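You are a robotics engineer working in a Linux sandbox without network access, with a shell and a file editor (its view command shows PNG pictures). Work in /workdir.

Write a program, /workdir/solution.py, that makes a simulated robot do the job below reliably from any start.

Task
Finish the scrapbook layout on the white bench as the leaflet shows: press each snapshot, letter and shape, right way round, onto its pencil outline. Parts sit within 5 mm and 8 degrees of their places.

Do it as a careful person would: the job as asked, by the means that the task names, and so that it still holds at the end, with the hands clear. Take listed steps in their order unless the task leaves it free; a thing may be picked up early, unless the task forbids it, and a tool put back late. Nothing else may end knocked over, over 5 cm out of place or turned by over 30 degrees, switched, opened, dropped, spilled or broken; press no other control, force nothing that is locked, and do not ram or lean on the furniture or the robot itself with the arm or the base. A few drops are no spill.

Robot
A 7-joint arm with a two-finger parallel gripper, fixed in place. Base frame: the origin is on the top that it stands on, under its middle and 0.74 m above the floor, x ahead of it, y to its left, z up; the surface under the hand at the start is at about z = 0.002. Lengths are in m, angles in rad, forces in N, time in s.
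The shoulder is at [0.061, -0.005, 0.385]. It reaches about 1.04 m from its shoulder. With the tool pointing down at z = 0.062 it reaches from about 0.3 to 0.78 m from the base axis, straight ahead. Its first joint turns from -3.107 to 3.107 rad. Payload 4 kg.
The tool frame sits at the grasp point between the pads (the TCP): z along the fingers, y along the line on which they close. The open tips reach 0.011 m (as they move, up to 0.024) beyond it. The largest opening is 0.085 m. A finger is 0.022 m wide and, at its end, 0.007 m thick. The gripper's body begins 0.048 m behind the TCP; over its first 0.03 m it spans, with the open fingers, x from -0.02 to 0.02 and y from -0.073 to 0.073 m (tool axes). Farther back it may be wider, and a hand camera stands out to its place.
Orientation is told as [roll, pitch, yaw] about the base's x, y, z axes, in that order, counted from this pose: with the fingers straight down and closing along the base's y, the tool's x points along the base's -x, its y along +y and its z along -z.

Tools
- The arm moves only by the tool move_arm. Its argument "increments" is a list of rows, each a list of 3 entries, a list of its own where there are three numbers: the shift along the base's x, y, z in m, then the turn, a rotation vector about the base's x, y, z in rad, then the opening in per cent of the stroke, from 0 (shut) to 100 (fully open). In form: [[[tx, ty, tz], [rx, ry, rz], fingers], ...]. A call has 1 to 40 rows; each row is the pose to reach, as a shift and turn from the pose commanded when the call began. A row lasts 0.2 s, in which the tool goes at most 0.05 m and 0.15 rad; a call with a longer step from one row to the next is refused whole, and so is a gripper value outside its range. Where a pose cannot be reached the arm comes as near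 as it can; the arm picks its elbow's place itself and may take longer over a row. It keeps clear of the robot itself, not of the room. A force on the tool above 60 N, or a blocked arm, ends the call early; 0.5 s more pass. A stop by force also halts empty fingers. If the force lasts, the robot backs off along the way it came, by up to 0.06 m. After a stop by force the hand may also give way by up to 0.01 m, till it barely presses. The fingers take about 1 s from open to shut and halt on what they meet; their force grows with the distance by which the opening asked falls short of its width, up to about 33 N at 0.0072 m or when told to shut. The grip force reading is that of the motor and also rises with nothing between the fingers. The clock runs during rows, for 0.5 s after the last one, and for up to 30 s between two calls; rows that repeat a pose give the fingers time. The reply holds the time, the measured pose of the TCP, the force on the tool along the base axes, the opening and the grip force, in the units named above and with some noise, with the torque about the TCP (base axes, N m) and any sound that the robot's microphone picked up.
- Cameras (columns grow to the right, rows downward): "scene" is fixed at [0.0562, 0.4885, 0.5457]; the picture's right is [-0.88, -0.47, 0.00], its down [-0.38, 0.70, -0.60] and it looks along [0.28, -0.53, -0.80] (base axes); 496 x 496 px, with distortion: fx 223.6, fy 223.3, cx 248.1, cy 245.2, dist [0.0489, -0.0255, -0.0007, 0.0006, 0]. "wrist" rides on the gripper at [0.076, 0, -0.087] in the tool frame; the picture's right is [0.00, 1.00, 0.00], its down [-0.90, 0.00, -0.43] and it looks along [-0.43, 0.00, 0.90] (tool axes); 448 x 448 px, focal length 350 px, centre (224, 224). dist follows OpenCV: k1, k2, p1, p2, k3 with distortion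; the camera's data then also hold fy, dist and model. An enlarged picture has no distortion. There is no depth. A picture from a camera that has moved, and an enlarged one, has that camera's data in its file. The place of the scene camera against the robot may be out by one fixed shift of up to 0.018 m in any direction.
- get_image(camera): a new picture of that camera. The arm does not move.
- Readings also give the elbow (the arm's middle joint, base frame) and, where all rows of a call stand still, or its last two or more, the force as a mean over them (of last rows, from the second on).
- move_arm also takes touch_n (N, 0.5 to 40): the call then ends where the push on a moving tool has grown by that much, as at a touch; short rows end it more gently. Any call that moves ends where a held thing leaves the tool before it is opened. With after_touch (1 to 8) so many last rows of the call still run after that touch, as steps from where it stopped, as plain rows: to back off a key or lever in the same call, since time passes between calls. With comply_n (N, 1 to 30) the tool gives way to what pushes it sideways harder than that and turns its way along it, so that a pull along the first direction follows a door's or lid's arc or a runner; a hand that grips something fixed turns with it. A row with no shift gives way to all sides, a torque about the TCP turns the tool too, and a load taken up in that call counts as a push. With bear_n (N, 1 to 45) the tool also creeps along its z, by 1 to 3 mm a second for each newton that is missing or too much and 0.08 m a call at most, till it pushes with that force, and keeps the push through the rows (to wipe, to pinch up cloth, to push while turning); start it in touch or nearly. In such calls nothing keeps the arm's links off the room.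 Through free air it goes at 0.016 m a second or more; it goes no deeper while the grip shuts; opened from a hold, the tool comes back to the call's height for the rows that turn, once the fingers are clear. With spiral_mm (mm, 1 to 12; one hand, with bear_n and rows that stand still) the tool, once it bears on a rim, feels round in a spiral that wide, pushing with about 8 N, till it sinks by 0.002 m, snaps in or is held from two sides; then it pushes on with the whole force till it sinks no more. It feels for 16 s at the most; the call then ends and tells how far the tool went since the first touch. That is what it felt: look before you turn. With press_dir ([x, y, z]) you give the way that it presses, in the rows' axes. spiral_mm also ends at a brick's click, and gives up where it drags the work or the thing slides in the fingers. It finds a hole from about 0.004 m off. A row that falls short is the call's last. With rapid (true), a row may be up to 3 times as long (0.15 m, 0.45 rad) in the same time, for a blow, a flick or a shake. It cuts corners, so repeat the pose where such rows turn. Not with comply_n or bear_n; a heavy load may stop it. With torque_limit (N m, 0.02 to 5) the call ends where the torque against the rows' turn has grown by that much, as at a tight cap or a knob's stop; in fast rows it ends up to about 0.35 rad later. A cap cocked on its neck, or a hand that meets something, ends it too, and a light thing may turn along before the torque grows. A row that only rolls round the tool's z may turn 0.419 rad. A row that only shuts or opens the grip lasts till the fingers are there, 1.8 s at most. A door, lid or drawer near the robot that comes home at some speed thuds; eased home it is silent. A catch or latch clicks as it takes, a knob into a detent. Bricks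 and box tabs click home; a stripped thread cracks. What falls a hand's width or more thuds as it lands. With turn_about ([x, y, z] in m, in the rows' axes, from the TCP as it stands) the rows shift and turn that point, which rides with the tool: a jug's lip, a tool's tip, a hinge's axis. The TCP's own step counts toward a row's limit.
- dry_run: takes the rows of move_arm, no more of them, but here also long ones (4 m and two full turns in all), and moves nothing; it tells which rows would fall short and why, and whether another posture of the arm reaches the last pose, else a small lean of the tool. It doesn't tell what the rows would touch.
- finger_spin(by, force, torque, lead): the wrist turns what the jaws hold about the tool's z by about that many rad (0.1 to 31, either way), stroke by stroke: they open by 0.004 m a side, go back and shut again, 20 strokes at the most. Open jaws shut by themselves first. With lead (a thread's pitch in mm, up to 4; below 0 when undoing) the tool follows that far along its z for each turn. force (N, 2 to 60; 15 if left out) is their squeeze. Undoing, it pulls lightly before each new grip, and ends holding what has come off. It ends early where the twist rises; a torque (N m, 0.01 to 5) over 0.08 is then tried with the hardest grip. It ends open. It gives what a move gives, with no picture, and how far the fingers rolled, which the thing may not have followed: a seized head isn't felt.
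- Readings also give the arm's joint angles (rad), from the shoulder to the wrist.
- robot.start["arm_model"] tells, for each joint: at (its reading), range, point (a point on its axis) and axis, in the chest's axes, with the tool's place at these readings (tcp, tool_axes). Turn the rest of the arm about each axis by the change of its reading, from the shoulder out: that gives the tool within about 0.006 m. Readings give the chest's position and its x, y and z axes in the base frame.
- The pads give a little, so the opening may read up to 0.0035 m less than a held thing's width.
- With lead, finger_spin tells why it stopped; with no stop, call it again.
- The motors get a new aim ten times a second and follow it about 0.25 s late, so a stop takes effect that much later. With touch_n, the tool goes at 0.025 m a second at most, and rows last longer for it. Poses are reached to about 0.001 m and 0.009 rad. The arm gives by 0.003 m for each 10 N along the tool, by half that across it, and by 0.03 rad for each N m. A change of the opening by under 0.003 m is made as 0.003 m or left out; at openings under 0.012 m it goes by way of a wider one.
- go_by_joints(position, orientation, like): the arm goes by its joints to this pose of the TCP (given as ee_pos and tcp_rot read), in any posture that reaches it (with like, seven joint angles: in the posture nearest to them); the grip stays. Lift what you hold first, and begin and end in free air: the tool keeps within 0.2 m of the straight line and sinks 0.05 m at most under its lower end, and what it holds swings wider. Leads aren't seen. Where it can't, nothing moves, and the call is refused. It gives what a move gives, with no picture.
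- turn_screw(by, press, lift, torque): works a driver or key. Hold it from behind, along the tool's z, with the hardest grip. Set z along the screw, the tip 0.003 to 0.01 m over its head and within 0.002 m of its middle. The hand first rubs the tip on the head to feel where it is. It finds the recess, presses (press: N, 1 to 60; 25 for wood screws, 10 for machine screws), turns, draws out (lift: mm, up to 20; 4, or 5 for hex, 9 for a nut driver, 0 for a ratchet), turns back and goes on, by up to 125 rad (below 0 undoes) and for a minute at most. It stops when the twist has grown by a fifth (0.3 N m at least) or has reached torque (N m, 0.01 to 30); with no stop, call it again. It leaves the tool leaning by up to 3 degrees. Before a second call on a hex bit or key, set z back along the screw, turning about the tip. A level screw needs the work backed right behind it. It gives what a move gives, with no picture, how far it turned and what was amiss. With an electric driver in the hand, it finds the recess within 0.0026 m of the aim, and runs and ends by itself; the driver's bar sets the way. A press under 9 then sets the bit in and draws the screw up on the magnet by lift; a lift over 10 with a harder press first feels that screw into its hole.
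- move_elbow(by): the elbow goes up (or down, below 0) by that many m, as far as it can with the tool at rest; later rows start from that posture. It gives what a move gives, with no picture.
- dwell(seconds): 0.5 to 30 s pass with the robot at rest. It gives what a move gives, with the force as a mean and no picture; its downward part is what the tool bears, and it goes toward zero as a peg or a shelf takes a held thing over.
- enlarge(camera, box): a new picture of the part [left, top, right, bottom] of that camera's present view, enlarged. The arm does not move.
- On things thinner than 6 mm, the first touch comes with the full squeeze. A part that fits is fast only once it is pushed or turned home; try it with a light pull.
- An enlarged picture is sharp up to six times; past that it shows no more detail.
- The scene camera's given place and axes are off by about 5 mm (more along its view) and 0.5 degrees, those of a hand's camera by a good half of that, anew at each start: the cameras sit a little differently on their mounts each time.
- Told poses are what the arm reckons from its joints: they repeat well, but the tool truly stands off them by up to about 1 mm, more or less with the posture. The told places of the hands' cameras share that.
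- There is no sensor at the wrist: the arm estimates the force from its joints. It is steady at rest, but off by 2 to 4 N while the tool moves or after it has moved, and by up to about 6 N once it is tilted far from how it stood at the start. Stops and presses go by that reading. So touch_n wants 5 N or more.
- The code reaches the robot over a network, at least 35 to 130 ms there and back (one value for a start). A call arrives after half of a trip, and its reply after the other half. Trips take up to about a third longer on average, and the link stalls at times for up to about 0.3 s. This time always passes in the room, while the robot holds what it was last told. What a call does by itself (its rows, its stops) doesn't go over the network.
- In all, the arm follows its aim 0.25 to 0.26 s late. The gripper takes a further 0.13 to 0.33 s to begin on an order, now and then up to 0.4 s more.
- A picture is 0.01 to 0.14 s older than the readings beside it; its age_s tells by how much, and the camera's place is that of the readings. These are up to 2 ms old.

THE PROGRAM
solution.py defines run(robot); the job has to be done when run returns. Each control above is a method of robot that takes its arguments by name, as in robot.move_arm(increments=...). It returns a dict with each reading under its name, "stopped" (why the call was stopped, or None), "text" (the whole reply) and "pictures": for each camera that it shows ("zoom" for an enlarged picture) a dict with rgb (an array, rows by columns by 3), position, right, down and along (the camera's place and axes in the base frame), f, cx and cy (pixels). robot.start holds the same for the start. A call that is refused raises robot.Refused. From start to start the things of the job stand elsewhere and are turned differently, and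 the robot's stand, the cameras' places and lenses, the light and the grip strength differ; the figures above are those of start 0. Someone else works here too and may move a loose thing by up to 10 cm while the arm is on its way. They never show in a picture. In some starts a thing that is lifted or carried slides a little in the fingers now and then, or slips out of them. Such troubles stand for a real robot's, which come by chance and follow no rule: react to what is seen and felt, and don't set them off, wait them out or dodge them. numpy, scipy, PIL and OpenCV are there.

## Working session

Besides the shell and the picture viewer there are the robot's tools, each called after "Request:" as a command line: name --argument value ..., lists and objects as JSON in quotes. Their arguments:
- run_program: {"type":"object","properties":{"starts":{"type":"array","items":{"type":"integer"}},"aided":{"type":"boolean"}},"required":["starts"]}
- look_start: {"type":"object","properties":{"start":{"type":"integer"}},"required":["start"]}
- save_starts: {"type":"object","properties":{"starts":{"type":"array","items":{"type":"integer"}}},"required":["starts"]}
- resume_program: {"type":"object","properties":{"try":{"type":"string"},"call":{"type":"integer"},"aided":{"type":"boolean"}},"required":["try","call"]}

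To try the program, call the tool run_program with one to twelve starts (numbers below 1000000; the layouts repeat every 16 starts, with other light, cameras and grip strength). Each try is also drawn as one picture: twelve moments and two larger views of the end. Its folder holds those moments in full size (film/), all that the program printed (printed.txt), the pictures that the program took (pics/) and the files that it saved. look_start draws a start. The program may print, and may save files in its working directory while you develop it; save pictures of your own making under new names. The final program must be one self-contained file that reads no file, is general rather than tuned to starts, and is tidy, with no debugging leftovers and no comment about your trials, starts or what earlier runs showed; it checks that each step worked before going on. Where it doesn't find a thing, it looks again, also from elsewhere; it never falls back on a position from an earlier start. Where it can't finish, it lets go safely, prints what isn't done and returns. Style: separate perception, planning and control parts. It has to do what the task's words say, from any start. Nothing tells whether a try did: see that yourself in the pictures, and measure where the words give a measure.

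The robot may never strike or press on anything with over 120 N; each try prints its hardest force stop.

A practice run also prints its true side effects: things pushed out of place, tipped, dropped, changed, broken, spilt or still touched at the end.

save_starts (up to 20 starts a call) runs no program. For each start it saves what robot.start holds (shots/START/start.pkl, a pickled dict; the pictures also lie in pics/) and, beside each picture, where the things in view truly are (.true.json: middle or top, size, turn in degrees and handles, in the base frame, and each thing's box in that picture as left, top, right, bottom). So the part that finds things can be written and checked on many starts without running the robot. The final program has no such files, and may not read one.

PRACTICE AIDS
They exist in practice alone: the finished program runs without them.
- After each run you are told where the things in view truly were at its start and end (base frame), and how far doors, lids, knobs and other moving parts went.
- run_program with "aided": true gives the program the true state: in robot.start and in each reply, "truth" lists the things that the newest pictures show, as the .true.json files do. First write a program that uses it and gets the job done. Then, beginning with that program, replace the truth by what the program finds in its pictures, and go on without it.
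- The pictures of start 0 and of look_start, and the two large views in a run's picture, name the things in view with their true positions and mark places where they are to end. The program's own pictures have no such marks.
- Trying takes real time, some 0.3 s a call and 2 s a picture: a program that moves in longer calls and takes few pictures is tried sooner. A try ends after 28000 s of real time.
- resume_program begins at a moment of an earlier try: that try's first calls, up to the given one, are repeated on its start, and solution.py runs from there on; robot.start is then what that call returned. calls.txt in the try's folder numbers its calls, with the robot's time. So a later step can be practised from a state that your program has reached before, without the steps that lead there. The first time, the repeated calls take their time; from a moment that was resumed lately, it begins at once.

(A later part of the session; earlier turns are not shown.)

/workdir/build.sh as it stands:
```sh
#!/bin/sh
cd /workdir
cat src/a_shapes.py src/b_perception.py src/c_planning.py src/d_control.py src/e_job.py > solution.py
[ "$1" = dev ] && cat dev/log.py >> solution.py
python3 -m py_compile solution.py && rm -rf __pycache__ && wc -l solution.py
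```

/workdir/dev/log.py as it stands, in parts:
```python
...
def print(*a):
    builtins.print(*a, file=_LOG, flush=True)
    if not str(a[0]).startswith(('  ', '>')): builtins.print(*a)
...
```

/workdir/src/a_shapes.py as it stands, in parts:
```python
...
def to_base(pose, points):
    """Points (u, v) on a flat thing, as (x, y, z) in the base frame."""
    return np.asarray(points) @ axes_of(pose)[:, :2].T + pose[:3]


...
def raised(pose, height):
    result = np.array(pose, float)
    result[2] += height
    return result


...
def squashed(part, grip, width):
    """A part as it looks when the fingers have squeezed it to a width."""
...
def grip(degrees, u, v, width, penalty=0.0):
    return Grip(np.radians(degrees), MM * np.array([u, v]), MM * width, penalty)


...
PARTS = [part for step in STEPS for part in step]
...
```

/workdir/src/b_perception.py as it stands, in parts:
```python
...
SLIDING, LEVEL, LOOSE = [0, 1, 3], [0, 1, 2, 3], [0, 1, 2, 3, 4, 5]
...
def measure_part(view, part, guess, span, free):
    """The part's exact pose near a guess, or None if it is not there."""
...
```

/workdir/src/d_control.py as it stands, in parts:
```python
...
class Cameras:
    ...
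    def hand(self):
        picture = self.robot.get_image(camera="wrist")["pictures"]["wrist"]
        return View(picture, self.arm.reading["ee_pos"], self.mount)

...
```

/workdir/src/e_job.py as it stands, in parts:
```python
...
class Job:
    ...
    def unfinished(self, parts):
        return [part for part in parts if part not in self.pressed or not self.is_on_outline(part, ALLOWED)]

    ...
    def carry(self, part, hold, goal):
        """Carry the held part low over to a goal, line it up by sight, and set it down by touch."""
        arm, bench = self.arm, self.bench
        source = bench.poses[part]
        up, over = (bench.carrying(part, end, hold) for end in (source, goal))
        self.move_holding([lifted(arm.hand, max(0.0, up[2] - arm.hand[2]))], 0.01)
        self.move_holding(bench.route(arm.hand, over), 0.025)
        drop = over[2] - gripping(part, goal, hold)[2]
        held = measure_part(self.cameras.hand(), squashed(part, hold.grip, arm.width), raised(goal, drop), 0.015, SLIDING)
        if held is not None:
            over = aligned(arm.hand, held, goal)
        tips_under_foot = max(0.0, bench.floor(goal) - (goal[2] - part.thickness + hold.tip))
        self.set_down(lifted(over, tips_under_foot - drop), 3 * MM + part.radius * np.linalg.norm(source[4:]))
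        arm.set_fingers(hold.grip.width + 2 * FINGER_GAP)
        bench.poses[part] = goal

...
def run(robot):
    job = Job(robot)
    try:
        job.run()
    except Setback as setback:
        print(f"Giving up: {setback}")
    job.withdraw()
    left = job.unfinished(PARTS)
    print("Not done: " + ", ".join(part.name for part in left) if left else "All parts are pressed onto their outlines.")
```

```bash
cd /workdir && cat src/b_perception.py
```

```text
# ======================================================================================
# Perception
# ======================================================================================

Sighting = namedtuple("Sighting", "pose likeness edge_share")
Trace = namedtuple("Trace", "view points normals pixels tried")

# The entries of a pose that a fit may change: the thing slides where it rests, lies level at some height, or is loose.
SLIDING, LEVEL, LOOSE = [0, 1, 3], [0, 1, 2, 3], [0, 1, 2, 3, 4, 5]
POSE_UNITS = np.diag([MM, MM, MM, 0.02, 0.02, 0.02])


def camera_axes(picture):
    return Rotation.from_matrix(np.column_stack([picture["right"], picture["down"], picture["along"]])).as_matrix()


class View:
    """A picture with its camera, which sits at `mount` (a shift and a turn) from the point `anchor`."""

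    def __init__(self, picture, anchor, mount=np.zeros(6)):
        self.rgb = picture["rgb"].astype(np.float32)
        self.told_axes = camera_axes(picture)
        self.anchor = np.array(anchor, float)
        self.focal = np.array([picture["f"], picture.get("fy", picture["f"])])
        self.middle = np.array([picture["cx"], picture["cy"]]) - 0.5
        self.radial = picture.get("dist", (0, 0))[:2]
        self.set_mount(mount)

    def set_mount(self, mount):
        self.position = self.anchor + self.told_axes @ mount[:3]
        self.axes = self.told_axes @ Rotation.from_rotvec(mount[3:]).as_matrix()

    def project(self, points):
        """The pixels (column, row) of points; those far out of view land off the picture."""
        local = (points - self.position) @ self.axes
        plane = local[..., :2] / np.maximum(local[..., 2:], MM)
        square = np.minimum((plane ** 2).sum(axis=-1, keepdims=True), 2.5)
        plane = plane * (1 + self.radial[0] * square + self.radial[1] * square ** 2)
        return np.clip(plane * self.focal + self.middle, -1e4, 1e4)

    def on_face(self, pixels, pose):
        """Where the rays of pixels meet a flat thing, as (u, v) on it; for pictures without distortion."""
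        axes = axes_of(pose)
        origin = (self.position - pose[:3]) @ axes
        rays = np.column_stack([(pixels - self.middle) / self.focal, np.ones(len(pixels))]) @ self.axes.T @ axes
        return origin[:2] - origin[2] * rays[:, :2] / rays[:, 2:]

    def holds(self, pixels):
        return ((pixels >= 1) & (pixels <= np.array(self.rgb.shape[1::-1]) - 2)).all(axis=-1)

    def pixel_size(self, point):
        return np.linalg.norm(point[:3] - self.position) / self.focal[0]

    def from_above(self, pose, half, cell):
        """The plane round a pose as if seen from straight above, and which cells the picture covers."""
        ticks = cell * np.arange(-round(half / cell), round(half / cell) + 1)
        pixels = self.project(to_base(pose, np.dstack(np.meshgrid(ticks, ticks)))).astype(np.float32)
        smooth = cv2.GaussianBlur(self.rgb, (0, 0), max(0.4, 0.4 * cell / self.pixel_size(pose)))
        return cv2.remap(smooth, pixels, None, cv2.INTER_LINEAR, borderMode=cv2.BORDER_REPLICATE), self.holds(pixels)


def stencil(rings, angle, half, cell):
    """An area, turned by an angle, drawn on the grid of `View.from_above`."""
    fine, size = 4, 2 * round(half / cell) + 1
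    canvas = np.zeros((fine * size, fine * size), np.uint8)
    rings = [np.round(16 * (fine * (turned(ring, angle) / cell + size / 2) - 0.5)).astype(np.int32) for ring in rings]
    cv2.fillPoly(canvas, rings, 255, shift=4)
    return cv2.resize(canvas, (size, size), interpolation=cv2.INTER_AREA).astype(np.float32) / 255


def correlation(grey, patch, angle, half, cell):
    """How well a patch matches a tinted plan at each cell.  Faint matches count for less."""
    weight = stencil(patch.region, angle, half, cell)
    weight /= weight.sum()
    pattern = cv2.GaussianBlur(stencil(patch.bright, angle, half, cell), (0, 0), 0.7)
    pattern -= (weight * pattern).sum()
    pattern /= np.sqrt((weight * pattern ** 2).sum())
    spread = cv2.filter2D(grey * grey, -1, weight) - cv2.filter2D(grey, -1, weight) ** 2
    return cv2.filter2D(grey, -1, weight * pattern) / np.sqrt(np.maximum(spread, 0) + 8.0 ** 2)


def search(view, figure, centre, span, cell, count=3):
    """The likeliest poses of a figure within `span` of a point, as (score, pose), the best first."""
    radius = figure.radius
    frame = level_pose(centre, 0.0)
    plan, covered = view.from_above(frame, span + radius, cell)
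    greys = [patch.tint(plan) for patch in figure.patches]
    period = TURN / figure.symmetry
    steps = 2 * int(np.ceil(period * radius / (5 * max(cell, MM))))
    best, best_angle = np.full(covered.shape, -1.0), np.zeros(covered.shape)
    for angle in period * np.arange(steps) / steps:
        score = np.mean([correlation(grey, patch, angle, radius, cell)
                         for grey, patch in zip(greys, figure.patches)], axis=0)
        best_angle[score > best] = angle
        best = np.maximum(best, score)
    rows, columns = cell * (np.indices(best.shape) - len(best) // 2)
    best[~covered | (np.maximum(abs(rows), abs(columns)) > span)] = -1
    found = []
    for _ in range(count):
        peak = np.unravel_index(best.argmax(), best.shape)
        found.append((best[peak], level_pose(frame[:3] + [columns[peak], rows[peak], 0], best_angle[peak])))
        best[np.hypot(rows - rows[peak], columns - columns[peak]) < radius / 2] = -1
    return found


def likeness(view, figure, pose, cell):
    """How well the picture matches a figure at just this pose; 1 is perfect."""
    plan, _ = view.from_above(pose, figure.radius, cell)
    middle = len(plan) // 2
    return np.mean([correlation(patch.tint(plan), patch, 0.0, figure.radius, cell)[middle, middle]
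                    for patch in figure.patches])


def trace(view, edges, pose, reach):
    """Look across each edge of a model, within `reach`, for where the picture has it; not where its wall shows."""
    blur = max(view.pixel_size(pose), reach / 8)
    step = blur / 2
    offsets = step * np.arange(-np.ceil(reach / step) - 4, np.ceil(reach / step) + 5)
    pixels = view.project(to_base(pose, edges.points[:, None] + offsets[:, None] * edges.normals[:, None]))
    camera = (view.position - pose[:3]) @ axes_of(pose)
    wall_width = edges.wall * ((camera[:2] - edges.points) * edges.normals).sum(axis=1) / camera[2]
    tried = view.holds(pixels).all(axis=1) & (wall_width < 0.7 * MM)
    grey = cv2.GaussianBlur(edges.tint(view.rgb), (0, 0), 0.7)
    profiles = map_coordinates(grey, [pixels[..., 1], pixels[..., 0]], order=1, mode="nearest")
    response = -gaussian_filter1d(profiles, 2.0, axis=1, order=2 if edges.is_line else 1, mode="nearest")
    index = (response * (1 - 0.5 * (offsets / reach) ** 2) * (abs(offsets) <= reach))[:, 1:-1].argmax(axis=1) + 1
    before, peak, after = (response[np.arange(len(index)), index + k] for k in (-1, 0, 1))
    found = tried & (peak >= np.maximum(before, after) * 0.97) & (peak > max(0.3, 0.2 * np.percentile(peak, 75)))
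    shift = offsets[index] + step * np.clip((after - before) / (2 * (2 * peak - before - after) + 1e-6), -1, 1)
    seen = view.project(to_base(pose, edges.points + shift[:, None] * edges.normals))
    return Trace(view, edges.points[found], edges.normals[found], seen[found], tried.sum())


def traces_of(view, figure, pose, reach):
    return [trace(view, edges, pose, reach) for edges in figure.edges]


def misfit(traces, pose):
    """How far each traced edge lies from the model's, along its normal."""
    return np.concatenate([((t.view.on_face(t.pixels, pose) - t.points) * t.normals).sum(axis=1) for t in traces])


def edge_share(traces, pose, tolerance):
    return (abs(misfit(traces, pose)) < tolerance).sum() / max(1, sum(t.tried for t in traces))


def solve(traces, guess, free, tolerance):
    """The pose near a guess at which the model's edges lie on the traced ones."""
    def residuals(steps):
        return np.append(misfit(traces, guess + steps @ POSE_UNITS[free]) / tolerance, 0.1 * steps)
    return guess + least_squares(residuals, np.zeros(len(free)), loss="cauchy", ftol=1e-5).x @ POSE_UNITS[free]


def fit(view, figure, pose, reaches, free):
    """Refine a pose until the figure's edges lie on the picture's; also the share of them that do."""
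    for reach in reaches:
        traces = traces_of(view, figure, pose, reach)
        if sum(len(t.points) for t in traces) < 12:
            return pose, 0.0
        pose = solve(traces, pose, free, reach / 5)
    return pose, edge_share(traces, pose, max(0.5 * MM, view.pixel_size(pose)))


def best_sighting(view, part, guess, span, free):
    """The best fit of a part near a guess.  Of poses that look the same, it is the one nearest the guess."""
    _, rough = search(view, part, guess, span, part.radius / 25, count=1)[0]
    sightings = []
    for flip in (0, np.pi) if part.symmetry == 1 else (0,):
        start = np.array([*rough[:3], rough[3] + flip, *guess[4:]])
        pose, share = fit(view, part, start, (3 * MM, 1.5 * MM, 0.8 * MM), free)
        pose[3] = guess[3] + wrapped(pose[3] - guess[3], TURN / part.symmetry)
        sightings.append(Sighting(pose, likeness(view, part, pose, 0.5 * MM), share))
    return max(sightings, key=lambda s: s.likeness + 0.005 * np.cos(s.pose[3] - guess[3]))


def measure_part(view, part, guess, span, free):
    """The part's exact pose near a guess, or None if it is not there."""
    seen = best_sighting(view, part, guess, span, free)
    if seen.likeness < 0.7 or seen.likeness + seen.edge_share < 1.3 or abs(seen.pose[2] - guess[2]) > 0.04:
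        return None
    if part in LETTERS and seen.likeness < 0.92:
        rivals = (best_sighting(view, other, seen.pose, 5 * MM, free) for other in LETTERS if other is not part)
        if any(rival.likeness > seen.likeness for rival in rivals):
            return None
    return seen.pose


def triangulate(part, glimpses):
    """A part's pose with its true height and tilt, from pairs of a view and the pose that it suggests."""
    traces = [t for view, pose in glimpses for t in traces_of(view, part, pose, MM)]
    _, first = glimpses[0]
    return solve(traces, solve(traces, level_pose(first, first[3]), LEVEL, 3 * MM), LOOSE, 0.4 * MM)


def fit_sheet(view, guess, free):
    return fit(view, SHEET, guess, (10 * MM, 4 * MM, 2 * MM), free)


def measure_sheet(view, guess, span):
    """The sheet's pose near a guess, or None if its band and outlines are not to be seen there."""
    _, rough = search(view, SHEET, guess, span, 4 * MM, count=1)[0]
    fits = [fit_sheet(view, level_pose(rough, rough[3] + flip), LEVEL) for flip in (0, np.pi)]
    pose, share = max(fits, key=lambda result: result[1])
    return pose if share > 0.5 else None


def calibrate(views, guesses, height, mount):
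    """The pose of the sheet, which lies at a known height, and the hand camera's true mount, from several views.

    Also the largest share of its edges that a picture then fails to show in their places.
    The edges of one picture all share the error of the arm, so together they count as a dozen measurements.
    """
    groups = []
    for view, guess in zip(views, guesses):
        own, _ = fit_sheet(view, guess, LOOSE)
        traces = traces_of(view, SHEET, own, 1.5 * MM)
        sound = abs(misfit(traces, own)) < 0.7 * MM
        groups.append((traces, sound * np.sqrt(12 / max(sound.sum(), 12)) / (0.4 * MM)))
    doubt = np.array([0.02, 0.02, 0.1] + [3 * MM, 3 * MM, 8 * MM] + [0.005] * 3)

    def unpack(steps):
        x, y, yaw, *new_mount = np.append(guesses[0][SLIDING], mount) + steps * doubt
        for view in views:
            view.set_mount(new_mount)
        return level_pose([x, y, height], yaw), np.array(new_mount)

    def residuals(steps):
        sheet, _ = unpack(steps)
        return np.concatenate([steps] + [misfit(traces, sheet) * weights for traces, weights in groups])

    sheet, mount = unpack(least_squares(residuals, np.zeros(len(doubt))).x)
    return sheet, mount, max(1 - edge_share(traces, sheet, 1.5 * MM) for traces, _ in groups)
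```

```bash
cd /workdir && cat src/c_planning.py
```

```text
# ======================================================================================
# Planning
# ======================================================================================

STROKE = 0.085                                  # the gripper's largest opening
FINGER_WIDTH, FINGER_THICKNESS = 22 * MM, 8 * MM
FINGER_GAP = 6 * MM                             # between an open finger and the part
TIP_DEPTH = 2 * MM                              # of the fingertips under the foot of a part that lies high
CARRY_HEIGHT = 26 * MM                          # of a carried part's foot, and of the fingertips, over the sheet
SWING_HEIGHT = 40 * MM                          # of the fingertips over the sheet, where the arm goes by its joints
ELBOW_ROOM = 0.095                              # between the elbow's centre and a wall, with its swivel
CLOSE_LOOK = 0.055                              # how far the hand backs off from a part to see it
ASTRAY = (8 * MM, 3 * MM, np.radians(15))       # a part that is further off its outline is in the way of others
PUSH_LENGTHS = (0.015, 0.025, 0.04, 0.055, 0.07, 0.09)
LEANS = (0.0, 0.1, 0.2, 0.3, 0.4, 0.5, 0.6, 0.7, 0.8, -0.1, -0.2, -0.3)

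# In the tool frame: the camera, a line of sight clear of the fingers, the wrist's centre, and balls round the hand.
CAMERA, SIGHT, WRIST = np.array([0.076, 0, -0.087]), np.array([-0.32, 0, 0.947]), np.array([0, 0, -0.31])
HAND_BALLS = np.array([[0, side * 0.03, 0.01, 0.016] for side in (-1, 1)]
                      + [[0, side * 0.048, depth, 0.02] for side in (-1, 1) for depth in (-0.045, -0.075)]
                      + [[0.082, side * 0.033, -0.098, 0.022] for side in (-1, 0, 1)]
                      + [[0, 0, depth, 0.048] for depth in (-0.11, -0.17, -0.24, -0.31)])

# A way to hold a part: the hand's yaw is the part's plus `twist`, and the fingertips are `tip` over its foot.
Hold = namedtuple("Hold", "grip twist lean tip")
# A way to move a part: the hold, and the whole turns that the hand adds on the way.
Plan = namedtuple("Plan", "hold extra_turn")
# A push from the side: where the shut fingertips come down, and the hand's first and last pose.
Push = namedtuple("Push", "point first last")


def lifted(hand, height):
    return hand + np.array([0, 0, height, 0, 0])


def on_hand(hands, points):
    """Points of the tool frame in the base frame; an array (hands..., points, 3)."""
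    x, y, z, yaw, lean = np.moveaxis(np.asarray(hands)[..., None], -2, 0)
    a, b, c = (np.atleast_2d(points) * [-1, 1, -1]).T
    ahead, up = a * np.cos(lean) + c * np.sin(lean), c * np.cos(lean) - a * np.sin(lean)
    return np.stack([x + ahead * np.cos(yaw) - b * np.sin(yaw), y + ahead * np.sin(yaw) + b * np.cos(yaw), z + up], -1)


def hand_with(tool_point, point, yaw, lean):
    """The hand's pose that puts a point of the tool frame on a point of the base frame."""
    return np.append(point[:3] - on_hand(np.array([0, 0, 0, yaw, lean]), tool_point)[0], [yaw, lean])


def backed_off(hand, distance):
    return np.append(on_hand(hand, [0, 0, -distance])[0], hand[3:])


def lowest_corner(opening, lean):
    """The fingertips' lowest point in the tool frame.  They swing forward on their links as they shut."""
    link, hinge = 0.0572, 0.006
    swing = np.sqrt(link ** 2 - (opening / 2 - hinge) ** 2) - np.sqrt(link ** 2 - (STROKE / 2 - hinge) ** 2)
    return np.array([-np.sign(lean) * FINGER_WIDTH / 2, 0, 0.0113 + swing])


def reaching(point, yaw, lean, opening, height):
    """The hand's pose whose fingertips reach down to a point, with their pads centred on it a little higher up."""
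    slant = max(abs(lean), 0.01)
    behind = height * np.tan(slant)             # how far a pad reaches from its lowest corner, at that height
    ahead = min(height / np.tan(slant), FINGER_WIDTH / np.cos(slant) - behind)
    corner = point + np.append(turned([np.sign(lean) * (ahead - behind) / 2, 0], yaw), 0)
    return hand_with(lowest_corner(opening, lean), corner, yaw, lean)


def gripping(part, pose, hold):
    """The hand's pose that holds a part at a pose."""
    tips = to_base(raised(pose, hold.tip - part.thickness), hold.grip.centre)
    return reaching(tips, pose[3] + hold.twist, hold.lean, hold.grip.width, 3 * MM - hold.tip)


def poking(point, yaw, lean):
    """The hand's pose whose shut fingertips just touch a point."""
    return hand_with(lowest_corner(0, lean), point, yaw, lean)


def aligned(hand, held, goal):
    """The hand's pose that brings a held part over its goal, at the same height."""
    turn = wrapped(goal[3] - held[3])
    return np.concatenate([goal[:2] + turned(hand[:2] - held[:2], turn), hand[2:] + [0, turn, 0]])


def is_near(pose, goal, limits):
    """Whether a flat thing is within limits of a goal: sideways, in height (0.02 m from its middle), and in turn."""
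    error = pose - goal
    height = abs(error[2]) + 0.02 * np.linalg.norm(error[4:])
    return np.less([np.linalg.norm(error[:2]), height, abs(wrapped(error[3]))], limits).all()


def outline_pose(sheet, part):
    """The pose of a part that lies on its outline."""
    return level_pose(to_base(raised(sheet, part.thickness), part.place), sheet[3])


def ending(pose, goal, plan):
    """The goal, with its yaw counted on from the part's present one as the plan turns it."""
    return level_pose(goal, pose[3] + wrapped(goal[3] - pose[3]) + plan.extra_turn)


def wrist_roll(hands, shoulder):
    """Roughly the angle of the arm's last joint."""
    x, y, _ = np.moveaxis(on_hand(hands, WRIST)[..., 0, :] - shoulder, -1, 0)
    return hands[..., 3] + np.pi - np.arctan2(y, x)


def lean_cost(lean):
    """Upright fingers work best, and those that lean toward the camera hide what they hold."""
    return np.maximum(lean, -3 * lean)


def slope_under(pose, grip):
    """The difference in height between the two places where the fingers meet a part."""
    return grip.width * abs(axes_of(pose)[2, :2] @ turned([1, 0], grip.angle))


def filled(ring):
    """Points on the border of an area about the origin, and within it."""
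    return border_points([ring, 0.6 * ring, 0.2 * ring], 3 * MM)[0]


def finger_room(pose, grip, level, obstacles):
    """How far the open fingers stay from the obstacles (points x, y, top) that rise above a level."""
    along, across = abs(turned(to_local(pose, obstacles[obstacles[:, 2] > level]) - grip.centre, -grip.angle)).T
    half = (FINGER_GAP + FINGER_THICKNESS) / 2
    return np.maximum(abs(along - grip.width / 2 - half) - half, across - FINGER_WIDTH / 2).min(initial=1.0)


class Linkage:
    """The arm's joints, from the model that the robot gives of itself."""

    def __init__(self, start):
        model, chest = start["arm_model"], np.array(start["chest position"])
        self.at, self.limits = np.array(model["at"]), np.array(model["range"]).T
        self.points, self.axes = chest + model["point"], np.array(model["axis"])
        self.tcp, self.tool_axes = chest + model["tcp"], np.transpose(model["tool_axes"])
        self.shoulder = self.points[1]
        self.upper_arm, self.forearm = np.linalg.norm(np.diff(self.points[[1, 3, 5]], axis=0), axis=1)

    def elbow(self, wrists):
        """Where the elbow stands, high over the line from the shoulder to the wrist's centre."""
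        span = np.linalg.norm(wrists - self.shoulder, axis=-1, keepdims=True)
        ahead = (wrists - self.shoulder) / span
        up = ([0, 0, 1] - ahead * ahead[..., 2:]) / np.sqrt(1.000001 - ahead[..., 2:] ** 2)
        along = np.clip((self.upper_arm ** 2 - self.forearm ** 2 + span ** 2) / (2 * span), 0, self.upper_arm)
        return self.shoulder + along * ahead + np.sqrt(self.upper_arm ** 2 - along ** 2) * up

    def tool(self, postures):
        """The TCP's places and the tool's rotations for rows of joint angles."""
        place, rotation = self.tcp, Rotation.from_matrix(self.tool_axes)
        for joint in reversed(range(len(self.at))):
            turn = Rotation.from_rotvec((postures[:, joint, None] - self.at[joint]) * self.axes[joint])
            place, rotation = turn.apply(place - self.points[joint]) + self.points[joint], turn * rotation
        return place, rotation

    def posture(self, hand):
        """Joint angles for a hand pose, with the elbow high and the forearm little twisted."""
        wanted = Rotation.from_euler("ZY", [hand[3], hand[4] + np.pi])

        def residuals(angles):
            place, rotation = self.tool(angles[None])
            return np.concatenate([5 * (place[0] - hand[:3]), (rotation * wanted.inv()).as_rotvec()[0],
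                                   [0.06 * angles[2], 0.015 * angles[4]]])

        roll = wrist_roll(hand, self.shoulder)
        lower, upper = self.limits[0] + 0.02, self.limits[1] - 0.02
        guess = np.clip([hand[3] + np.pi - roll, 0.7, 0, 2.0, 0, 0.45, roll], lower + 0.01, upper - 0.01)
        return least_squares(residuals, guess, bounds=(lower, upper), ftol=1e-4).x


class Bench:
    """What is known of the bench: the sheet, where each part was last seen, and the room for the hand."""

    def __init__(self, linkage, scene_camera):
        self.linkage, self.shoulder = linkage, linkage.shoulder
        self.scene_camera = np.array(scene_camera)
        self.sheet = None
        self.poses = {}
        self.blocks = []
        self.felt = []

    def goal(self, part):
        return outline_pose(self.sheet, part)

    def in_front_of_leaflet(self, point):
        u, v = to_local(self.sheet, point)
        return v < 0.215 or abs(u) > 0.4

    def floor(self, point):
        """The height of the bare sheet, mat or bench top at a point."""
        if self.sheet is None:
            return 0.0
        u, v = abs(to_local(self.sheet, point))
        return self.sheet[2] - (0 if max(u, v) < 0.1524 else MM if u < 0.41 and v < 0.165 else 4 * MM)

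    def on_floor(self, part, pose):
        """The pose that a part would have here if it lay flat on the sheet, the mat or the bench."""
        return level_pose([*pose[:2], self.floor(pose) + part.thickness], pose[3])

    def lies_flat(self, part, pose):
        return is_near(pose, self.on_floor(part, pose), (MM, 3 * MM, 0.01))

    def note(self, part, pose):
        """Record a part's pose, unless no part can lie like that; whether it was recorded."""
        flat = self.on_floor(part, pose)
        if not -4 * MM < pose[2] - flat[2] < 25 * MM:
            return False
        self.poses[part] = flat if self.lies_flat(part, pose) else pose
        return True

    def note_blocks(self):
        """Parts that lie high at first rest on small blocks, which stay behind."""
        for part, pose in self.poses.items():
            if not self.lies_flat(part, pose):
                block = box(-0.5, -0.5, 0.5, 0.5) * part.block
                self.blocks.append(to_base(raised(pose, -part.thickness), filled(block)))

    def note_felt(self, part, grip, height):
        """Something unseen stands up to a height under one of the open fingers."""
        aside = turned([grip.width / 2 + FINGER_GAP, 0], grip.angle)
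        self.felt += [np.append(point[:2], height) for point in to_base(self.poses[part], grip.centre + [aside, -aside])]

    def obstacles(self, but):
        """Points (x, y, top) on everything on the bench but one part."""
        bracket = border_points([box(153, 125, 159, 159)], 3 * MM)[0]
        brackets = np.vstack([leg * [u, v] for leg in (bracket, bracket[:, ::-1]) for u in (-1, 1) for v in (-1, 1)])
        parts = [to_base(pose, filled(part.rim)) for part, pose in self.poses.items() if part is not but]
        return np.vstack([to_base(raised(self.sheet, 5 * MM), brackets), *self.blocks, *self.felt, *parts])

    def neighbours(self, part):
        """The other parts that a part may touch."""
        return [other for other, pose in self.poses.items() if other is not part
                and np.linalg.norm((pose - self.poses[part])[:2]) < part.radius + other.radius + 0.01]

    def strays_at_outline(self, part):
        """The parts that are off their own outlines and lie on this part's, or too near it for the fingers."""
        zone = (hull(part.rim, 15) / MM).astype(np.float32)

        def is_in_zone(other):
            rim = to_local(self.goal(part), to_base(self.poses[other], hull(other.rim, 0.5))) / MM
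            return cv2.intersectConvexConvex(zone, rim.astype(np.float32))[0] > 0
        return [other for other, pose in self.poses.items()
                if other is not part and not is_near(pose, self.goal(other), ASTRAY) and is_in_zone(other)]

    def intrusion(self, centres):
        """By how much (m) the arm enters the things around the bench, with the hand's balls at these centres."""
        x, y, z = np.moveaxis(centres, -1, 0)
        depths = [np.minimum.reduce([0.13 - x, y + 0.12, 0.24 - y, 0.10 - z]),          # the robot's stand
                  0.06 - np.hypot(x + 0.07, y - 0.18),                                  # and its mast
                  0.05 - np.linalg.norm(centres - self.scene_camera, axis=-1)]
        elbow_depth = 0.0
        if self.sheet is not None:
            (u, v), height = np.moveaxis(to_local(self.sheet, centres), -1, 0), z - self.sheet[2]
            leaflet = np.minimum.reduce([0.89 * (v - 0.16) - 0.45 * height, 0.28 - height, 0.32 - abs(u)])
            depths += [leaflet, self.depth_in_walls(centres)]
            elbow_depth = self.depth_in_walls(self.linkage.elbow(centres[..., -1, :])) + ELBOW_ROOM
        return np.maximum((depths + HAND_BALLS[:, 3]).max(axis=-1), 0).sum(axis=0) + np.maximum(elbow_depth, 0)

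    def depth_in_walls(self, points):
        """The bench stands in a corner, with one wall to the right of the sheet and one behind the leaflet."""
        return (to_local(self.sheet, points) - [0.53, 0.37]).max(axis=-1)

    def strain(self, hands):
        """By how much (m) hand poses break the arm's limits or enter the things around; 0 if they are fine."""
        span = np.linalg.norm(on_hand(hands, WRIST)[..., 0, :] - self.shoulder, axis=-1)
        breaches = [0.252 - span, span - 0.70, 0.1 * (abs(wrist_roll(hands, self.shoulder)) - 3.0)]
        return np.maximum(breaches, 0).sum(axis=0) + self.intrusion(on_hand(hands, HAND_BALLS[:, :3]))

    def effort(self, hands, now):
        """A cost for hand poses: breaches, a wound-up wrist, and the turn from the present pose."""
        wound = np.maximum(abs(wrist_roll(hands, self.shoulder)) - 1.8, 0)
        return 1000 * self.strain(hands) + 0.6 * wound ** 2 + 0.06 * abs(hands[..., 3] - now[3])

    def route(self, start, end):
        """Hand poses from one to another: a straight line, bowed outward or upward where it has to be."""
        share = np.linspace(0, 1, 31)[:, None]
        line = start + share * (end - start)
        outward = on_hand(line[len(line) // 2], WRIST)[0, :2] - self.shoulder[:2]
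        bows = np.array([[*(out * outward / np.linalg.norm(outward)), up, 0, 0]
                         for out in 0.02 * np.arange(-6, 13) for up in (0, 0.02, 0.04, 0.08, 0.12, 0.2)])
        paths = line + np.sin(np.pi * share) * bows[:, None]
        costs = 1000 * self.strain(paths).mean(axis=1) + np.linalg.norm(bows * [1, 1, 3, 0, 0], axis=1)
        return paths[costs.argmin()]

    def swing_strain(self, first, last):
        """The strain on a straight way in joint space: it is to keep clear, high, and near the straight line."""
        places, rotations = self.linkage.tool(np.linspace(first, last, 40))
        centres = places[:, None] + HAND_BALLS[:, :3] @ rotations.as_matrix().transpose(0, 2, 1)
        breaches = [self.floor(places[0]) + 0.8 * SWING_HEIGHT - (centres[..., 2] - HAND_BALLS[:, 3]).min(axis=1),
                    min(places[0, 2], places[-1, 2]) - 0.04 - places[:, 2],
                    np.linalg.norm(places - np.linspace(places[0], places[-1], 40), axis=1) - 0.17]
        return (np.maximum(breaches, 0).sum(axis=0) + self.intrusion(centres)).max()

    def swings(self, posture, start, end):
        """Postures that take the empty hand from one pose to another, by way of high places where need be."""
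        last = self.linkage.posture(end)
        if self.swing_strain(posture, last) == 0:
            return [last]
        hub = np.array([0.4, 0.1, 0.3]) if self.sheet is None else raised(self.sheet, 0.2)[:3]
        stops = [self.linkage.posture(hand) for hand in (lifted(start, 0.07), np.append(hub, [start[3], 0]),
                                                         np.append(hub, [end[3], 0]), lifted(end, 0.07))]

        def cost(way):
            legs = list(zip([posture] + way, way))
            return sum(1000 * self.swing_strain(*leg) + abs(leg[1] - leg[0]).max() + 0.3 for leg in legs)
        return min((list(by) + [last] for count in range(5) for by in itertools.combinations(stops, count)), key=cost)

    def viewpoint(self, point, distance, now, other_yaw=None, other_camera=None):
        """A hand pose that sees a point steeply from a distance; if asked, unlike in its yaw or its camera's place."""
        hands = np.array([hand_with(CAMERA + distance * SIGHT, point, yaw, lean)
                          for yaw in np.arange(-9, 3, 0.2) for lean in LEANS])
        costs = self.effort(hands, now) + 2 * (hands[:, 4] - 0.3) ** 2
        if other_yaw is not None:
            costs += 5 * np.maximum(2.2 - abs(wrapped(hands[:, 3] - other_yaw)), 0)
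        if other_camera is not None:
            baselines = np.linalg.norm((on_hand(hands, CAMERA)[:, 0] - other_camera)[:, :2], axis=1)
            costs += 50 * np.maximum(0.17 - baselines, 0)
        return hands[costs.argmin()]

    def touch_pose(self, point, now):
        """A hand pose that touches a point with the shut fingertips, leaning as little as may be."""
        hands = np.array([poking(point, yaw, lean) for yaw in now[3] + np.arange(-30, 31) / 5 for lean in LEANS])
        costs = self.effort(hands, now) + 1000 * self.strain(lifted(hands, 0.025))
        return hands[np.argmin(costs + lean_cost(hands[:, 4]) + 0.5 * abs(hands[:, 3] - now[3]))]

    def carrying(self, part, pose, hold):
        """The hand's pose that holds a part over a pose, at the height for carrying."""
        level = max(self.sheet[2] + CARRY_HEIGHT + part.thickness - min(hold.tip, 0), pose[2] + 0.012)
        return gripping(part, raised(pose, level - pose[2]), hold)

    def tip_and_room(self, part, pose, grip, obstacles):
        """How low the fingertips can take a part at a pose, and the room that they then have (3 mm is ample)."""
        foot = to_base(pose, grip.centre)[2] - part.thickness
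        tips = np.linspace(-TIP_DEPTH - slope_under(pose, grip) / 2, 2 * MM, 6)
        tips = np.maximum(tips, self.floor(pose) + 0.4 * MM - foot)
        rooms = [min(finger_room(pose, grip, foot + tip - MM, obstacles), 3 * MM) for tip in tips]
        return tips[np.argmax(rooms)], max(rooms)

    def room(self, part, pose, obstacles):
        return max(self.tip_and_room(part, pose, grip, obstacles)[1] for grip in part.grips)

    def is_hemmed_in(self, part):
        return self.room(part, self.poses[part], self.obstacles(but=part)) < 0

    def cost_of_sliding(self, part, shift, obstacles):
        """A slide is to be short, not uphill, to run into nothing, and to end on the mat with room for the fingers."""
        pose = self.poses[part]
        covered = np.array([(abs(to_local(pose, obstacles - share * shift)) < part.rim.max(axis=0)).all(axis=1)
                            for share in np.linspace(0, 1, 12)])
        end = pose + np.append(shift, np.zeros(3))
        end = end if covered[-1].any() else self.on_floor(part, end)
        front = part.radius * shift / np.linalg.norm(shift)
        climb = max(0.0, self.floor(end[:3] + front) - self.floor(pose[:3] + front), -front @ axes_of(pose)[:, 2] * 3)
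        off_mat = np.maximum(abs(to_local(self.sheet, end)) - [0.37, 0.125], 0).sum()
        run_over = ((covered.any(axis=0) & ~covered[0]) | covered[-1]).sum()
        return (30 * np.linalg.norm(shift) + 0.2 * run_over
                + (climb + 0.2 * off_mat - self.room(part, end, obstacles)) / MM)

    def push_lanes(self, part):
        """Ways to push a part along its axes or the sheet's: a cost, and the shut fingertips' first and last place."""
        pose, obstacles, run_up = self.poses[part], self.obstacles(but=part), FINGER_THICKNESS + 4 * MM
        askew = wrapped(self.sheet[3] - pose[3], TURN / 4)
        angles = np.add.outer([0, askew] if abs(askew) > 0.15 else [0], TURN / 4 * np.arange(4)).ravel()
        for angle, aside, length in itertools.product(angles, (0, -0.01, 0.01), PUSH_LENGTHS):
            edge = to_base(pose, turned([turned(part.rim, -angle)[:, 0].min(), aside], angle))
            ahead = np.append(turned([1, 0], pose[3] + angle), 0)
            ends = edge + np.outer([-run_up, length - FINGER_THICKNESS], ahead)
            along, across = turned((obstacles - edge)[:, :2], -pose[3] - angle).T
            in_lane = (abs(across) < FINGER_WIDTH / 2 + MM) & (along > -run_up - FINGER_THICKNESS) & (along < length)
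            floor = max(self.floor(end) for end in ends)
            ends[:, 2] = level = obstacles[in_lane, 2].max(initial=floor) + MM
            if level < edge[2] - 2 * MM:
                cost = self.cost_of_sliding(part, length * ahead, obstacles)
                yield cost + 50 * abs(aside) + 300 * (level - floor), ends

    def push(self, part, now, tried):
        """The push that best brings a part into the open and is unlike those tried, or None."""
        lanes = [(cost + sum(4 for push in tried if np.linalg.norm(push.point - ends[0]) < 7 * MM), ends)
                 for cost, ends in self.push_lanes(part)]
        options = []
        for cost, ends in sorted(lanes, key=lambda lane: lane[0])[:12]:
            bearing = np.arctan2(*(ends[1] - ends[0])[1::-1])
            for yaw, lean in itertools.product(bearing + np.pi * np.arange(-3.5, 2), LEANS):
                hands = np.array([reaching(end, yaw, lean, 0, 3 * MM) for end in ends])
                if self.strain(np.vstack([hands, lifted(hands, 0.025)])).max() < 2 * MM:
                    options.append((cost + lean_cost(lean) + self.effort(hands, now).max(), Push(ends[0], *hands)))
        return min(options, key=lambda option: option[0], default=(0, None))[1]

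    def plans(self, part, goal, now, failed=()):
        """The ways to move a part to a goal that the arm can reach and the fingers have room for, best first."""
        pose, obstacles, ranked = self.poses[part], self.obstacles(but=part), []
        for grip in part.grips:
            tip, room = self.tip_and_room(part, pose, grip, obstacles)
            room = min(room, self.tip_and_room(part, goal, grip, obstacles)[1])
            if room < -MM:
                continue
            drawback = grip.penalty + 1.5 - room / (2 * MM) + slope_under(pose, grip) / (8 * MM)
            twists = wrapped(pose[3] + grip.angle - np.pi / 2) - pose[3] + np.pi * np.arange(-3, 2)
            for twist, lean, extra_turn in itertools.product(twists, LEANS, (0, -TURN, TURN)):
                plan = Plan(Hold(grip, twist, lean, tip), extra_turn)
                hands = [hand for end in (pose, ending(pose, goal, plan))
                         for hand in (gripping(part, end, plan.hold), self.carrying(part, end, plan.hold))]
                hands = np.array(hands + [backed_off(hands[0], CLOSE_LOOK)])
                if self.strain(hands).max() < 2 * MM:
                    cost = drawback + lean_cost(lean) + self.effort(hands, now).max()
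                    cost += sum(0.2 + 0.5 * (hold.lean == lean) for hold in failed
                                if hold.grip is grip and abs(hold.twist - twist) < 0.1)
                    ranked.append((cost + 0.2 * abs(extra_turn), plan))
        return [plan for _, plan in sorted(ranked, key=lambda entry: entry[0])]

    def whole_path(self, part, goal, plan):
        """The hand's way from taking a part to setting it down."""
        ends = self.poses[part], ending(self.poses[part], goal, plan)
        low = [gripping(part, end, plan.hold) for end in ends]
        return np.vstack([low[0], self.route(*[self.carrying(part, end, plan.hold) for end in ends]), low[1]])

    def free_spots(self, part):
        """Upright poses for a part on the mat beside the sheet, clear of everything, the nearest first."""
        obstacles = self.obstacles(but=part)
        spots = [level_pose(to_base(raised(self.sheet, part.thickness - MM), [side * u, v]), self.sheet[3])
                 for side in (-1, 1) for u in np.arange(0.20, 0.37, 0.02) for v in np.arange(-0.12, 0.11, 0.02)]
        room = [np.linalg.norm(obstacles[:, :2] - spot[:2], axis=1).min() - part.radius for spot in spots]
        ranked = sorted(zip(room, spots), key=lambda entry: np.linalg.norm((entry[1] - self.poses[part])[:2])
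                        - 30 * min(entry[0], 12 * MM))
        return [spot for space, spot in ranked if space > 0]
```

```bash
cd /workdir && cat src/d_control.py
```

```text
# ======================================================================================
# Control
# ======================================================================================

class Arm:
    """Moves the hand along paths and works the fingers.  `hand` is the pose that was last commanded."""

    ROW_TURN = 0.11
    ROWS_PER_CALL = 24          # so that no call turns by half a turn

    def __init__(self, robot):
        self.robot = robot
        self.reading = robot.start
        self.linkage = Linkage(robot.start)
        self.opening = STROKE
        self.hand, self.roll = self.measured()

    def measured(self):
        """The hand's pose, its yaw counted as the last joint is wound, and its stray roll."""
        roll, lean, yaw = self.reading["tcp_rot"]
        hand = np.array([*self.reading["ee_pos"], yaw, lean])
        hand[3] += TURN * np.round((self.posture[6] - wrist_roll(hand, self.linkage.shoulder)) / TURN)
        return hand, roll

    @property
    def posture(self):
        return np.array(self.reading["joint angles"])

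    @property
    def upward_force(self):
        return self.reading["ft_force"][2]

    @property
    def width(self):
        return self.reading["gripper_width"]

    @property
    def grip_force(self):
        return self.reading["grasp_force"]

    @property
    def tip_height(self):
        return on_hand(self.hand, lowest_corner(self.width, self.hand[4]))[0, 2]

    @property
    def is_gripping(self):
        return self.grip_force > 0.7 and self.width > 0.015

    def _rows(self, hands):
        now = Rotation.from_euler("ZYX", [*self.hand[3:], self.roll])
        return [[(hand[:3] - self.hand[:3]).tolist(),
                 (Rotation.from_euler("ZY", hand[3:]) * now.inv()).as_rotvec().tolist(),
                 100 * self.opening / STROKE] for hand in hands]

    def _spaced(self, path, step):
        """Poses along a path from the present one, a row apart."""
        path = np.vstack([self.hand, path])
        legs = np.diff(path, axis=0)
        lengths = np.maximum(np.linalg.norm(legs[:, :3], axis=1) / step,
                             np.linalg.norm(legs[:, 3:], axis=1) / self.ROW_TURN)
        marks = np.append(0, np.cumsum(lengths + 1e-9))
        stops = np.linspace(0, marks[-1], int(np.ceil(marks[-1])) + 1)[1:]
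        return np.column_stack([np.interp(stops, marks, column) for column in path.T])

    def _send(self, hands, **options):
        """Run one call; the setback that ended it early, if any."""
        try:
            self.reading = self.robot.move_arm(increments=self._rows(hands), **options)
        except self.robot.Refused as refusal:
            raise Setback(f"a move was refused: {refusal}") from refusal
        measured, roll = self.measured()
        error = measured - hands[-1]
        error[3] = wrapped(error[3])
        trouble = None
        if self.reading["stopped"]:
            trouble = Setback(self.reading["stopped"])
        elif np.linalg.norm(error[:3]) > 6 * MM or abs(error[3:]).max() > 0.05:
            trouble = OutOfReach("the arm fell short of its pose")
        trust = 1.0 if trouble else 0.3
        self.hand, self.roll = hands[-1] + trust * error, trust * roll
        return trouble

    def follow(self, path, step=0.035, opening=None):
        """Move along a path of hand poses, and settle at its end."""
        self.opening = self.opening if opening is None else min(opening, STROKE)
        hands = self._spaced(path, step)
        hands = np.vstack([hands, hands[-1]])
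        for chunk in np.array_split(hands, np.ceil(len(hands) / self.ROWS_PER_CALL)):
            trouble = self._send(chunk)
            if trouble:
                raise trouble

    def swing(self, postures):
        """Go by the joints through postures, as far as the robot takes them."""
        places, rotations = self.linkage.tool(np.array(postures))
        turns = (rotations * Rotation.from_euler("Y", np.pi)).as_euler("xyz")
        for posture, place, turn in zip(postures, places, turns):
            try:
                self.reading = self.robot.go_by_joints(position=place.tolist(), orientation=turn.tolist(),
                                                       like=posture.tolist())
            except self.robot.Refused:
                return
            self.hand, self.roll = self.measured()
            if self.reading["stopped"]:
                raise Setback(self.reading["stopped"])

    def feel_towards(self, hand, force):
        """Move slowly toward a pose; True if a touch of this force ended the move."""
        return bool(self._send(self._spaced([hand], 3 * MM), touch_n=force))

    def stay(self, rows=3):
        self._send(np.tile(self.hand, (rows, 1)))

    def set_fingers(self, opening):
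        """Open or close the fingers, and wait until they stand still."""
        self.opening = float(np.clip(opening, 0, STROKE))
        for _ in range(3):
            self.stay()
            if abs(self.width - self.opening) < 2.5 * MM or (self.is_gripping and self.width > self.opening):
                return

    def holds_firmly(self):
        """Wait until the force of the grip is steady; whether the fingers then hold something."""
        for _ in range(4):
            before = self.grip_force
            self.stay()
            if abs(self.grip_force - before) < 0.6 + 0.3 * before:
                break
        return self.is_gripping

    def can_follow(self, path):
        """Whether the arm reaches every pose of a path; nothing moves."""
        hands = self._spaced(path, 0.04)
        hands = hands[np.unique(np.linspace(0, len(hands) - 1, 40).round().astype(int))]
        try:
            return "every row is in reach" in self.robot.dry_run(increments=self._rows(hands))["text"]
        except self.robot.Refused:
            return False


class Cameras:
    """Takes pictures.  The hand camera's place is reckoned from the TCP, so that it agrees with the fingers."""

    def __init__(self, robot, arm):
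        self.robot, self.arm = robot, arm
        picture = robot.start["pictures"]["wrist"]
        lever = camera_axes(picture).T @ (picture["position"] - np.array(robot.start["ee_pos"]))
        self.mount = np.append(lever, np.zeros(3))

    def scene(self):
        picture = self.robot.get_image(camera="scene")["pictures"]["scene"]
        return View(picture, picture["position"])

    def hand(self):
        picture = self.robot.get_image(camera="wrist")["pictures"]["wrist"]
        return View(picture, self.arm.reading["ee_pos"], self.mount)

    def enlarged(self, view, point, radius):
        """A new, enlarged picture of a point in the hand camera's present view."""
        size = min(view.rgb.shape[:2])
        half = int(np.clip(radius / view.pixel_size(point), size / 12, size / 2))
        column, row = np.clip(view.project(point[:3]), half, size - half).astype(int).tolist()
        reply = self.robot.enlarge(camera="wrist", box=[column - half, row - half, column + half, row + half])
        return View(reply["pictures"]["zoom"], view.anchor, self.mount)
```

```bash
cd /workdir && ./build.sh && awk 'length > 120 {print FILENAME": "FNR": "length}' src/*.py; python3 -m pyflakes solution.py 2>&1 | head; python3 - <<'E'
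import re,ast
s=open('solution.py').read()
t=ast.parse(s)
names=set()
for n in ast.walk(t):
    if isinstance(n,(ast.FunctionDef,ast.ClassDef)): names.add(n.name)
for n in t.body:
    if isinstance(n,ast.Assign):
        for x in ast.walk(n.targets[0]):
            if isinstance(x,ast.Name): names.add(x.id)
    if isinstance(n,(ast.Import,ast.ImportFrom)):
        for a in n.names: names.add(a.asname or a.name)
for n in sorted(names):
    c=len(re.findall(r'\b'+n+r'\b',s))
    if c<2: print('unused',n)
E
ls runs | tail -30; cat dev/log.py; cat dev/drop.py
```

```text
1570 solution.py
src/c_planning.py: 225: 121
src/e_job.py: 407: 122
src/e_job.py: 468: 121
python3.13: No module named pyflakes
016_start4
016_start5
016_start7
016_start9
017_start5
018_start5
019_start0
019_start10
019_start3
019_start6
020_start10
020_start11
020_start13
020_start14
020_start6
021_start13
022_start10
022_start11
022_start13
022_start14
023_start0
023_start12
023_start15
023_start3
023_start5
023_start8
024_start1
024_start10
024_start7
024_start9


# ---- development logging ----
import pickle, time, traceback
np.set_printoptions(precision=4, suppress=True, linewidth=220)
_TRUTH = {}
import builtins
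_LOG = open('log.txt', 'w')
_CUR = [None]
def print(*a):
    builtins.print(*a, file=_LOG, flush=True)
    if not str(a[0]).startswith(('  ', '>')): builtins.print(*a)
class _Spy:
    def __init__(s, robot):
        s._r = robot; s.start = robot.start; s.Refused = robot.Refused; s.n = 0; s.last = None; s.store = []
    def __getattr__(s, name):
        f = getattr(s._r, name)
        def call(**kw):
            s.n += 1
            try: r = f(**kw)
            except s.Refused as e:
                print(f'  REFUSED #{s.n} {name} {kw if name == "go_by_joints" else ""} {e}'); raise
            t = r.get('truth'); tr = ''
            if t:
                for x in (t if isinstance(t, list) else t['things']):
                    o = _TRUTH.get(x['name'])
                    if o and np.linalg.norm(np.subtract(o['centre'], x['centre'])) > 0.0025 and (_CUR[0] is None or _true(_CUR[0]) is not o):
                        print('  TRUTH moved', x['name'], o['centre'], o['yaw'], '->', x['centre'], x['yaw'], x['tilt'])
                    _TRUTH[x['name']] = x
            if name in ('move_arm', 'go_by_joints'):
                s.last = {k: r[k] for k in ('ee_pos', 'tcp_rot', 'gripper_width')}
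                extra = [x for x in r['text'].split('\n') if not x.startswith(('t:','ee_pos','tcp_rot','ft_force','torque','gripper_w','grasp_f','joint','elbow','chest','stopped in row','mean force'))]
                print(f"  #{s.n} t{r['t']} " + (f"n{len(kw['increments'])}{'T' if 'touch_n' in kw else ''}" if name == 'move_arm' else 'J%.2f' % abs(np.subtract(kw['like'], r['joint angles'])).max()), r['ee_pos'], r['tcp_rot'], 'F', r['ft_force'], 'w', r['gripper_width'], r['grasp_force'], 'q', np.round(r['joint angles'], 2).tolist(), 'el', round(r['elbow'][2], 2), (r['stopped'] or '')[:70], extra or '', 'T' if t else '')
            elif name == 'dry_run':
                if 'every row is in reach' not in r['text']: print(f'  #{s.n} dry', len(kw['increments']), r['text'][:400])
            else:
                s.store.append((s.n, name, {c: {k: v for k, v in p.items() if k != 'rgb'} for c, p in r['pictures'].items()}, s.last)); print(f'  #{s.n} pic {name}'); cv2.imwrite(f'p{s.n:04d}.png', list(r['pictures'].values())[0]['rgb'][..., ::-1])
            return r
        return call
def _true(part):
    n = part.name.lower()
    key = 'foam sticker ' + n[-1] if n.startswith('letter') else n.split()[0] + ' framed' if 'snapshot' in n else 'foam ' + n
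    for k, t in _TRUTH.items():
        if k.endswith(key) or k.startswith(key): return t
_bs = best_sighting
def _err(part, pose):
    t = _true(part)
    if not t: return ''
    return 'err ' + str(np.round([1e3*(pose[0]-t['centre'][0]), 1e3*(pose[1]-t['centre'][1]), 1e3*(pose[2]-t['foot_top_z'][1]), np.degrees(wrapped(pose[3]-np.radians(t['yaw'])))], 1)) + f" tilt {t['tilt']}"
def best_sighting(view, part, guess, span, free):
    s = _bs(view, part, guess, span, free)
    print(f'    sight{len(free)} {part.name} {s.pose} like {s.likeness:.2f} share {s.edge_share:.2f} dguess', np.round((s.pose-guess)[:4]*[1e3,1e3,1e3,57.3],1), _err(part, s.pose))
    return s
_tri = triangulate
def triangulate(part, glimpses):
    p = _tri(part, glimpses); print(f'    triang {part.name} {p} tiltdeg {np.degrees(np.linalg.norm(p[4:])):.1f}', _err(part, p)); return p
_cal = calibrate
def calibrate(*a):
    r = _cal(*a); print('    calibrate', a[1][0][:4], a[1][1][:4], '->', r[0], 'mount', np.round(r[1], 6).tolist(), r[2]); return r
def _wrap(name):
    f = getattr(Job, name)
    def g(self, *a, **k):
        if name in ('approach',): _CUR[0] = None
        if name in ('grasp',): _CUR[0] = a[0]
        print('>', name, *[getattr(x, 'name', None) or (f'grip {np.degrees(x.grip.angle):.0f} twist {x.twist:.2f} lean {x.lean} tip {x.tip*1e3:.1f}' if isinstance(x, Hold) else '') for x in a])
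        return f(self, *a, **k)
    setattr(Job, name, g)
for _n in ('find_sheet', 'survey', 'review', 'lay', 'put_aside', 'push', 'approach', 'grasp', 'carry', 'press', 'let_go', 'withdraw'): _wrap(_n)
_run = run
def run(robot):
    spy = _Spy(robot); t = time.time()
    try: _run(spy)
    except Exception: print(traceback.format_exc())
    print('real', round(time.time() - t), 'cpu', round(time.process_time()), 'calls', spy.n)
    pickle.dump(spy.store, open('store.pkl', 'wb'))


# ---- development: let each part fall once on its way, to exercise the recovery ----
_mh, _dropped, _rng = Job.move_holding, set(), [None]
def _dropping(self, path, step):
    if _rng[0] is None: _rng[0] = np.random.default_rng(int(self.cameras.robot.start['pictures']['wrist']['rgb'].sum()) + SEED)
    part = _CUR[0]
    if len(path) > 5 and part not in _dropped and np.linalg.norm(path[-1][:2] - path[0][:2]) > 0.05:
        _dropped.add(part)
        k = int(_rng[0].integers(2, len(path) - 1))
        self.arm.follow(path[:k], step)
        self.arm.set_fingers(self.arm.width + 0.008)
        print('DROP', part.name, k, np.round(1e3 * to_local(self.bench.sheet, self.arm.hand)))
        raise Setback('dropped for the test')
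    return _mh(self, path, step)
Job.move_holding = _dropping
SEED = 0
```

```bash
cd /workdir && python3 - <<'E'
import re
def sub(f,a,b):
    s=open(f).read(); assert s.count(a)==1,(f,a); open(f,'w').write(s.replace(a,b))
sub('src/c_planning.py','''        self.felt += [np.append(point[:2], height) for point in to_base(self.poses[part], grip.centre + [aside, -aside])]
''','''        fingers = to_base(self.poses[part], grip.centre + [aside, -aside])
        self.felt += [np.append(finger[:2], height) for finger in fingers]
''')
sub('src/e_job.py','''        held = measure_part(self.cameras.hand(), squashed(part, hold.grip, arm.width), raised(goal, drop), 0.015, SLIDING)
''','''        squeezed = squashed(part, hold.grip, arm.width)
        held = measure_part(self.cameras.hand(), squeezed, raised(goal, drop), 0.015, SLIDING)
''')
sub('src/e_job.py','''    left = job.unfinished(PARTS)
    print("Not done: " + ", ".join(part.name for part in left) if left else "All parts are pressed onto their outlines.")
''','''    left = ", ".join(part.name for part in job.unfinished(PARTS))
    print(f"Not done: {left}" if left else "All parts are pressed onto their outlines.")
''')
E
./build.sh && awk 'length > 120 {print FILENAME": "FNR": "length}' src/*.py; cp -r src old/src_025; ./build.sh dev
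```

```text
1572 solution.py
1647 solution.py
```

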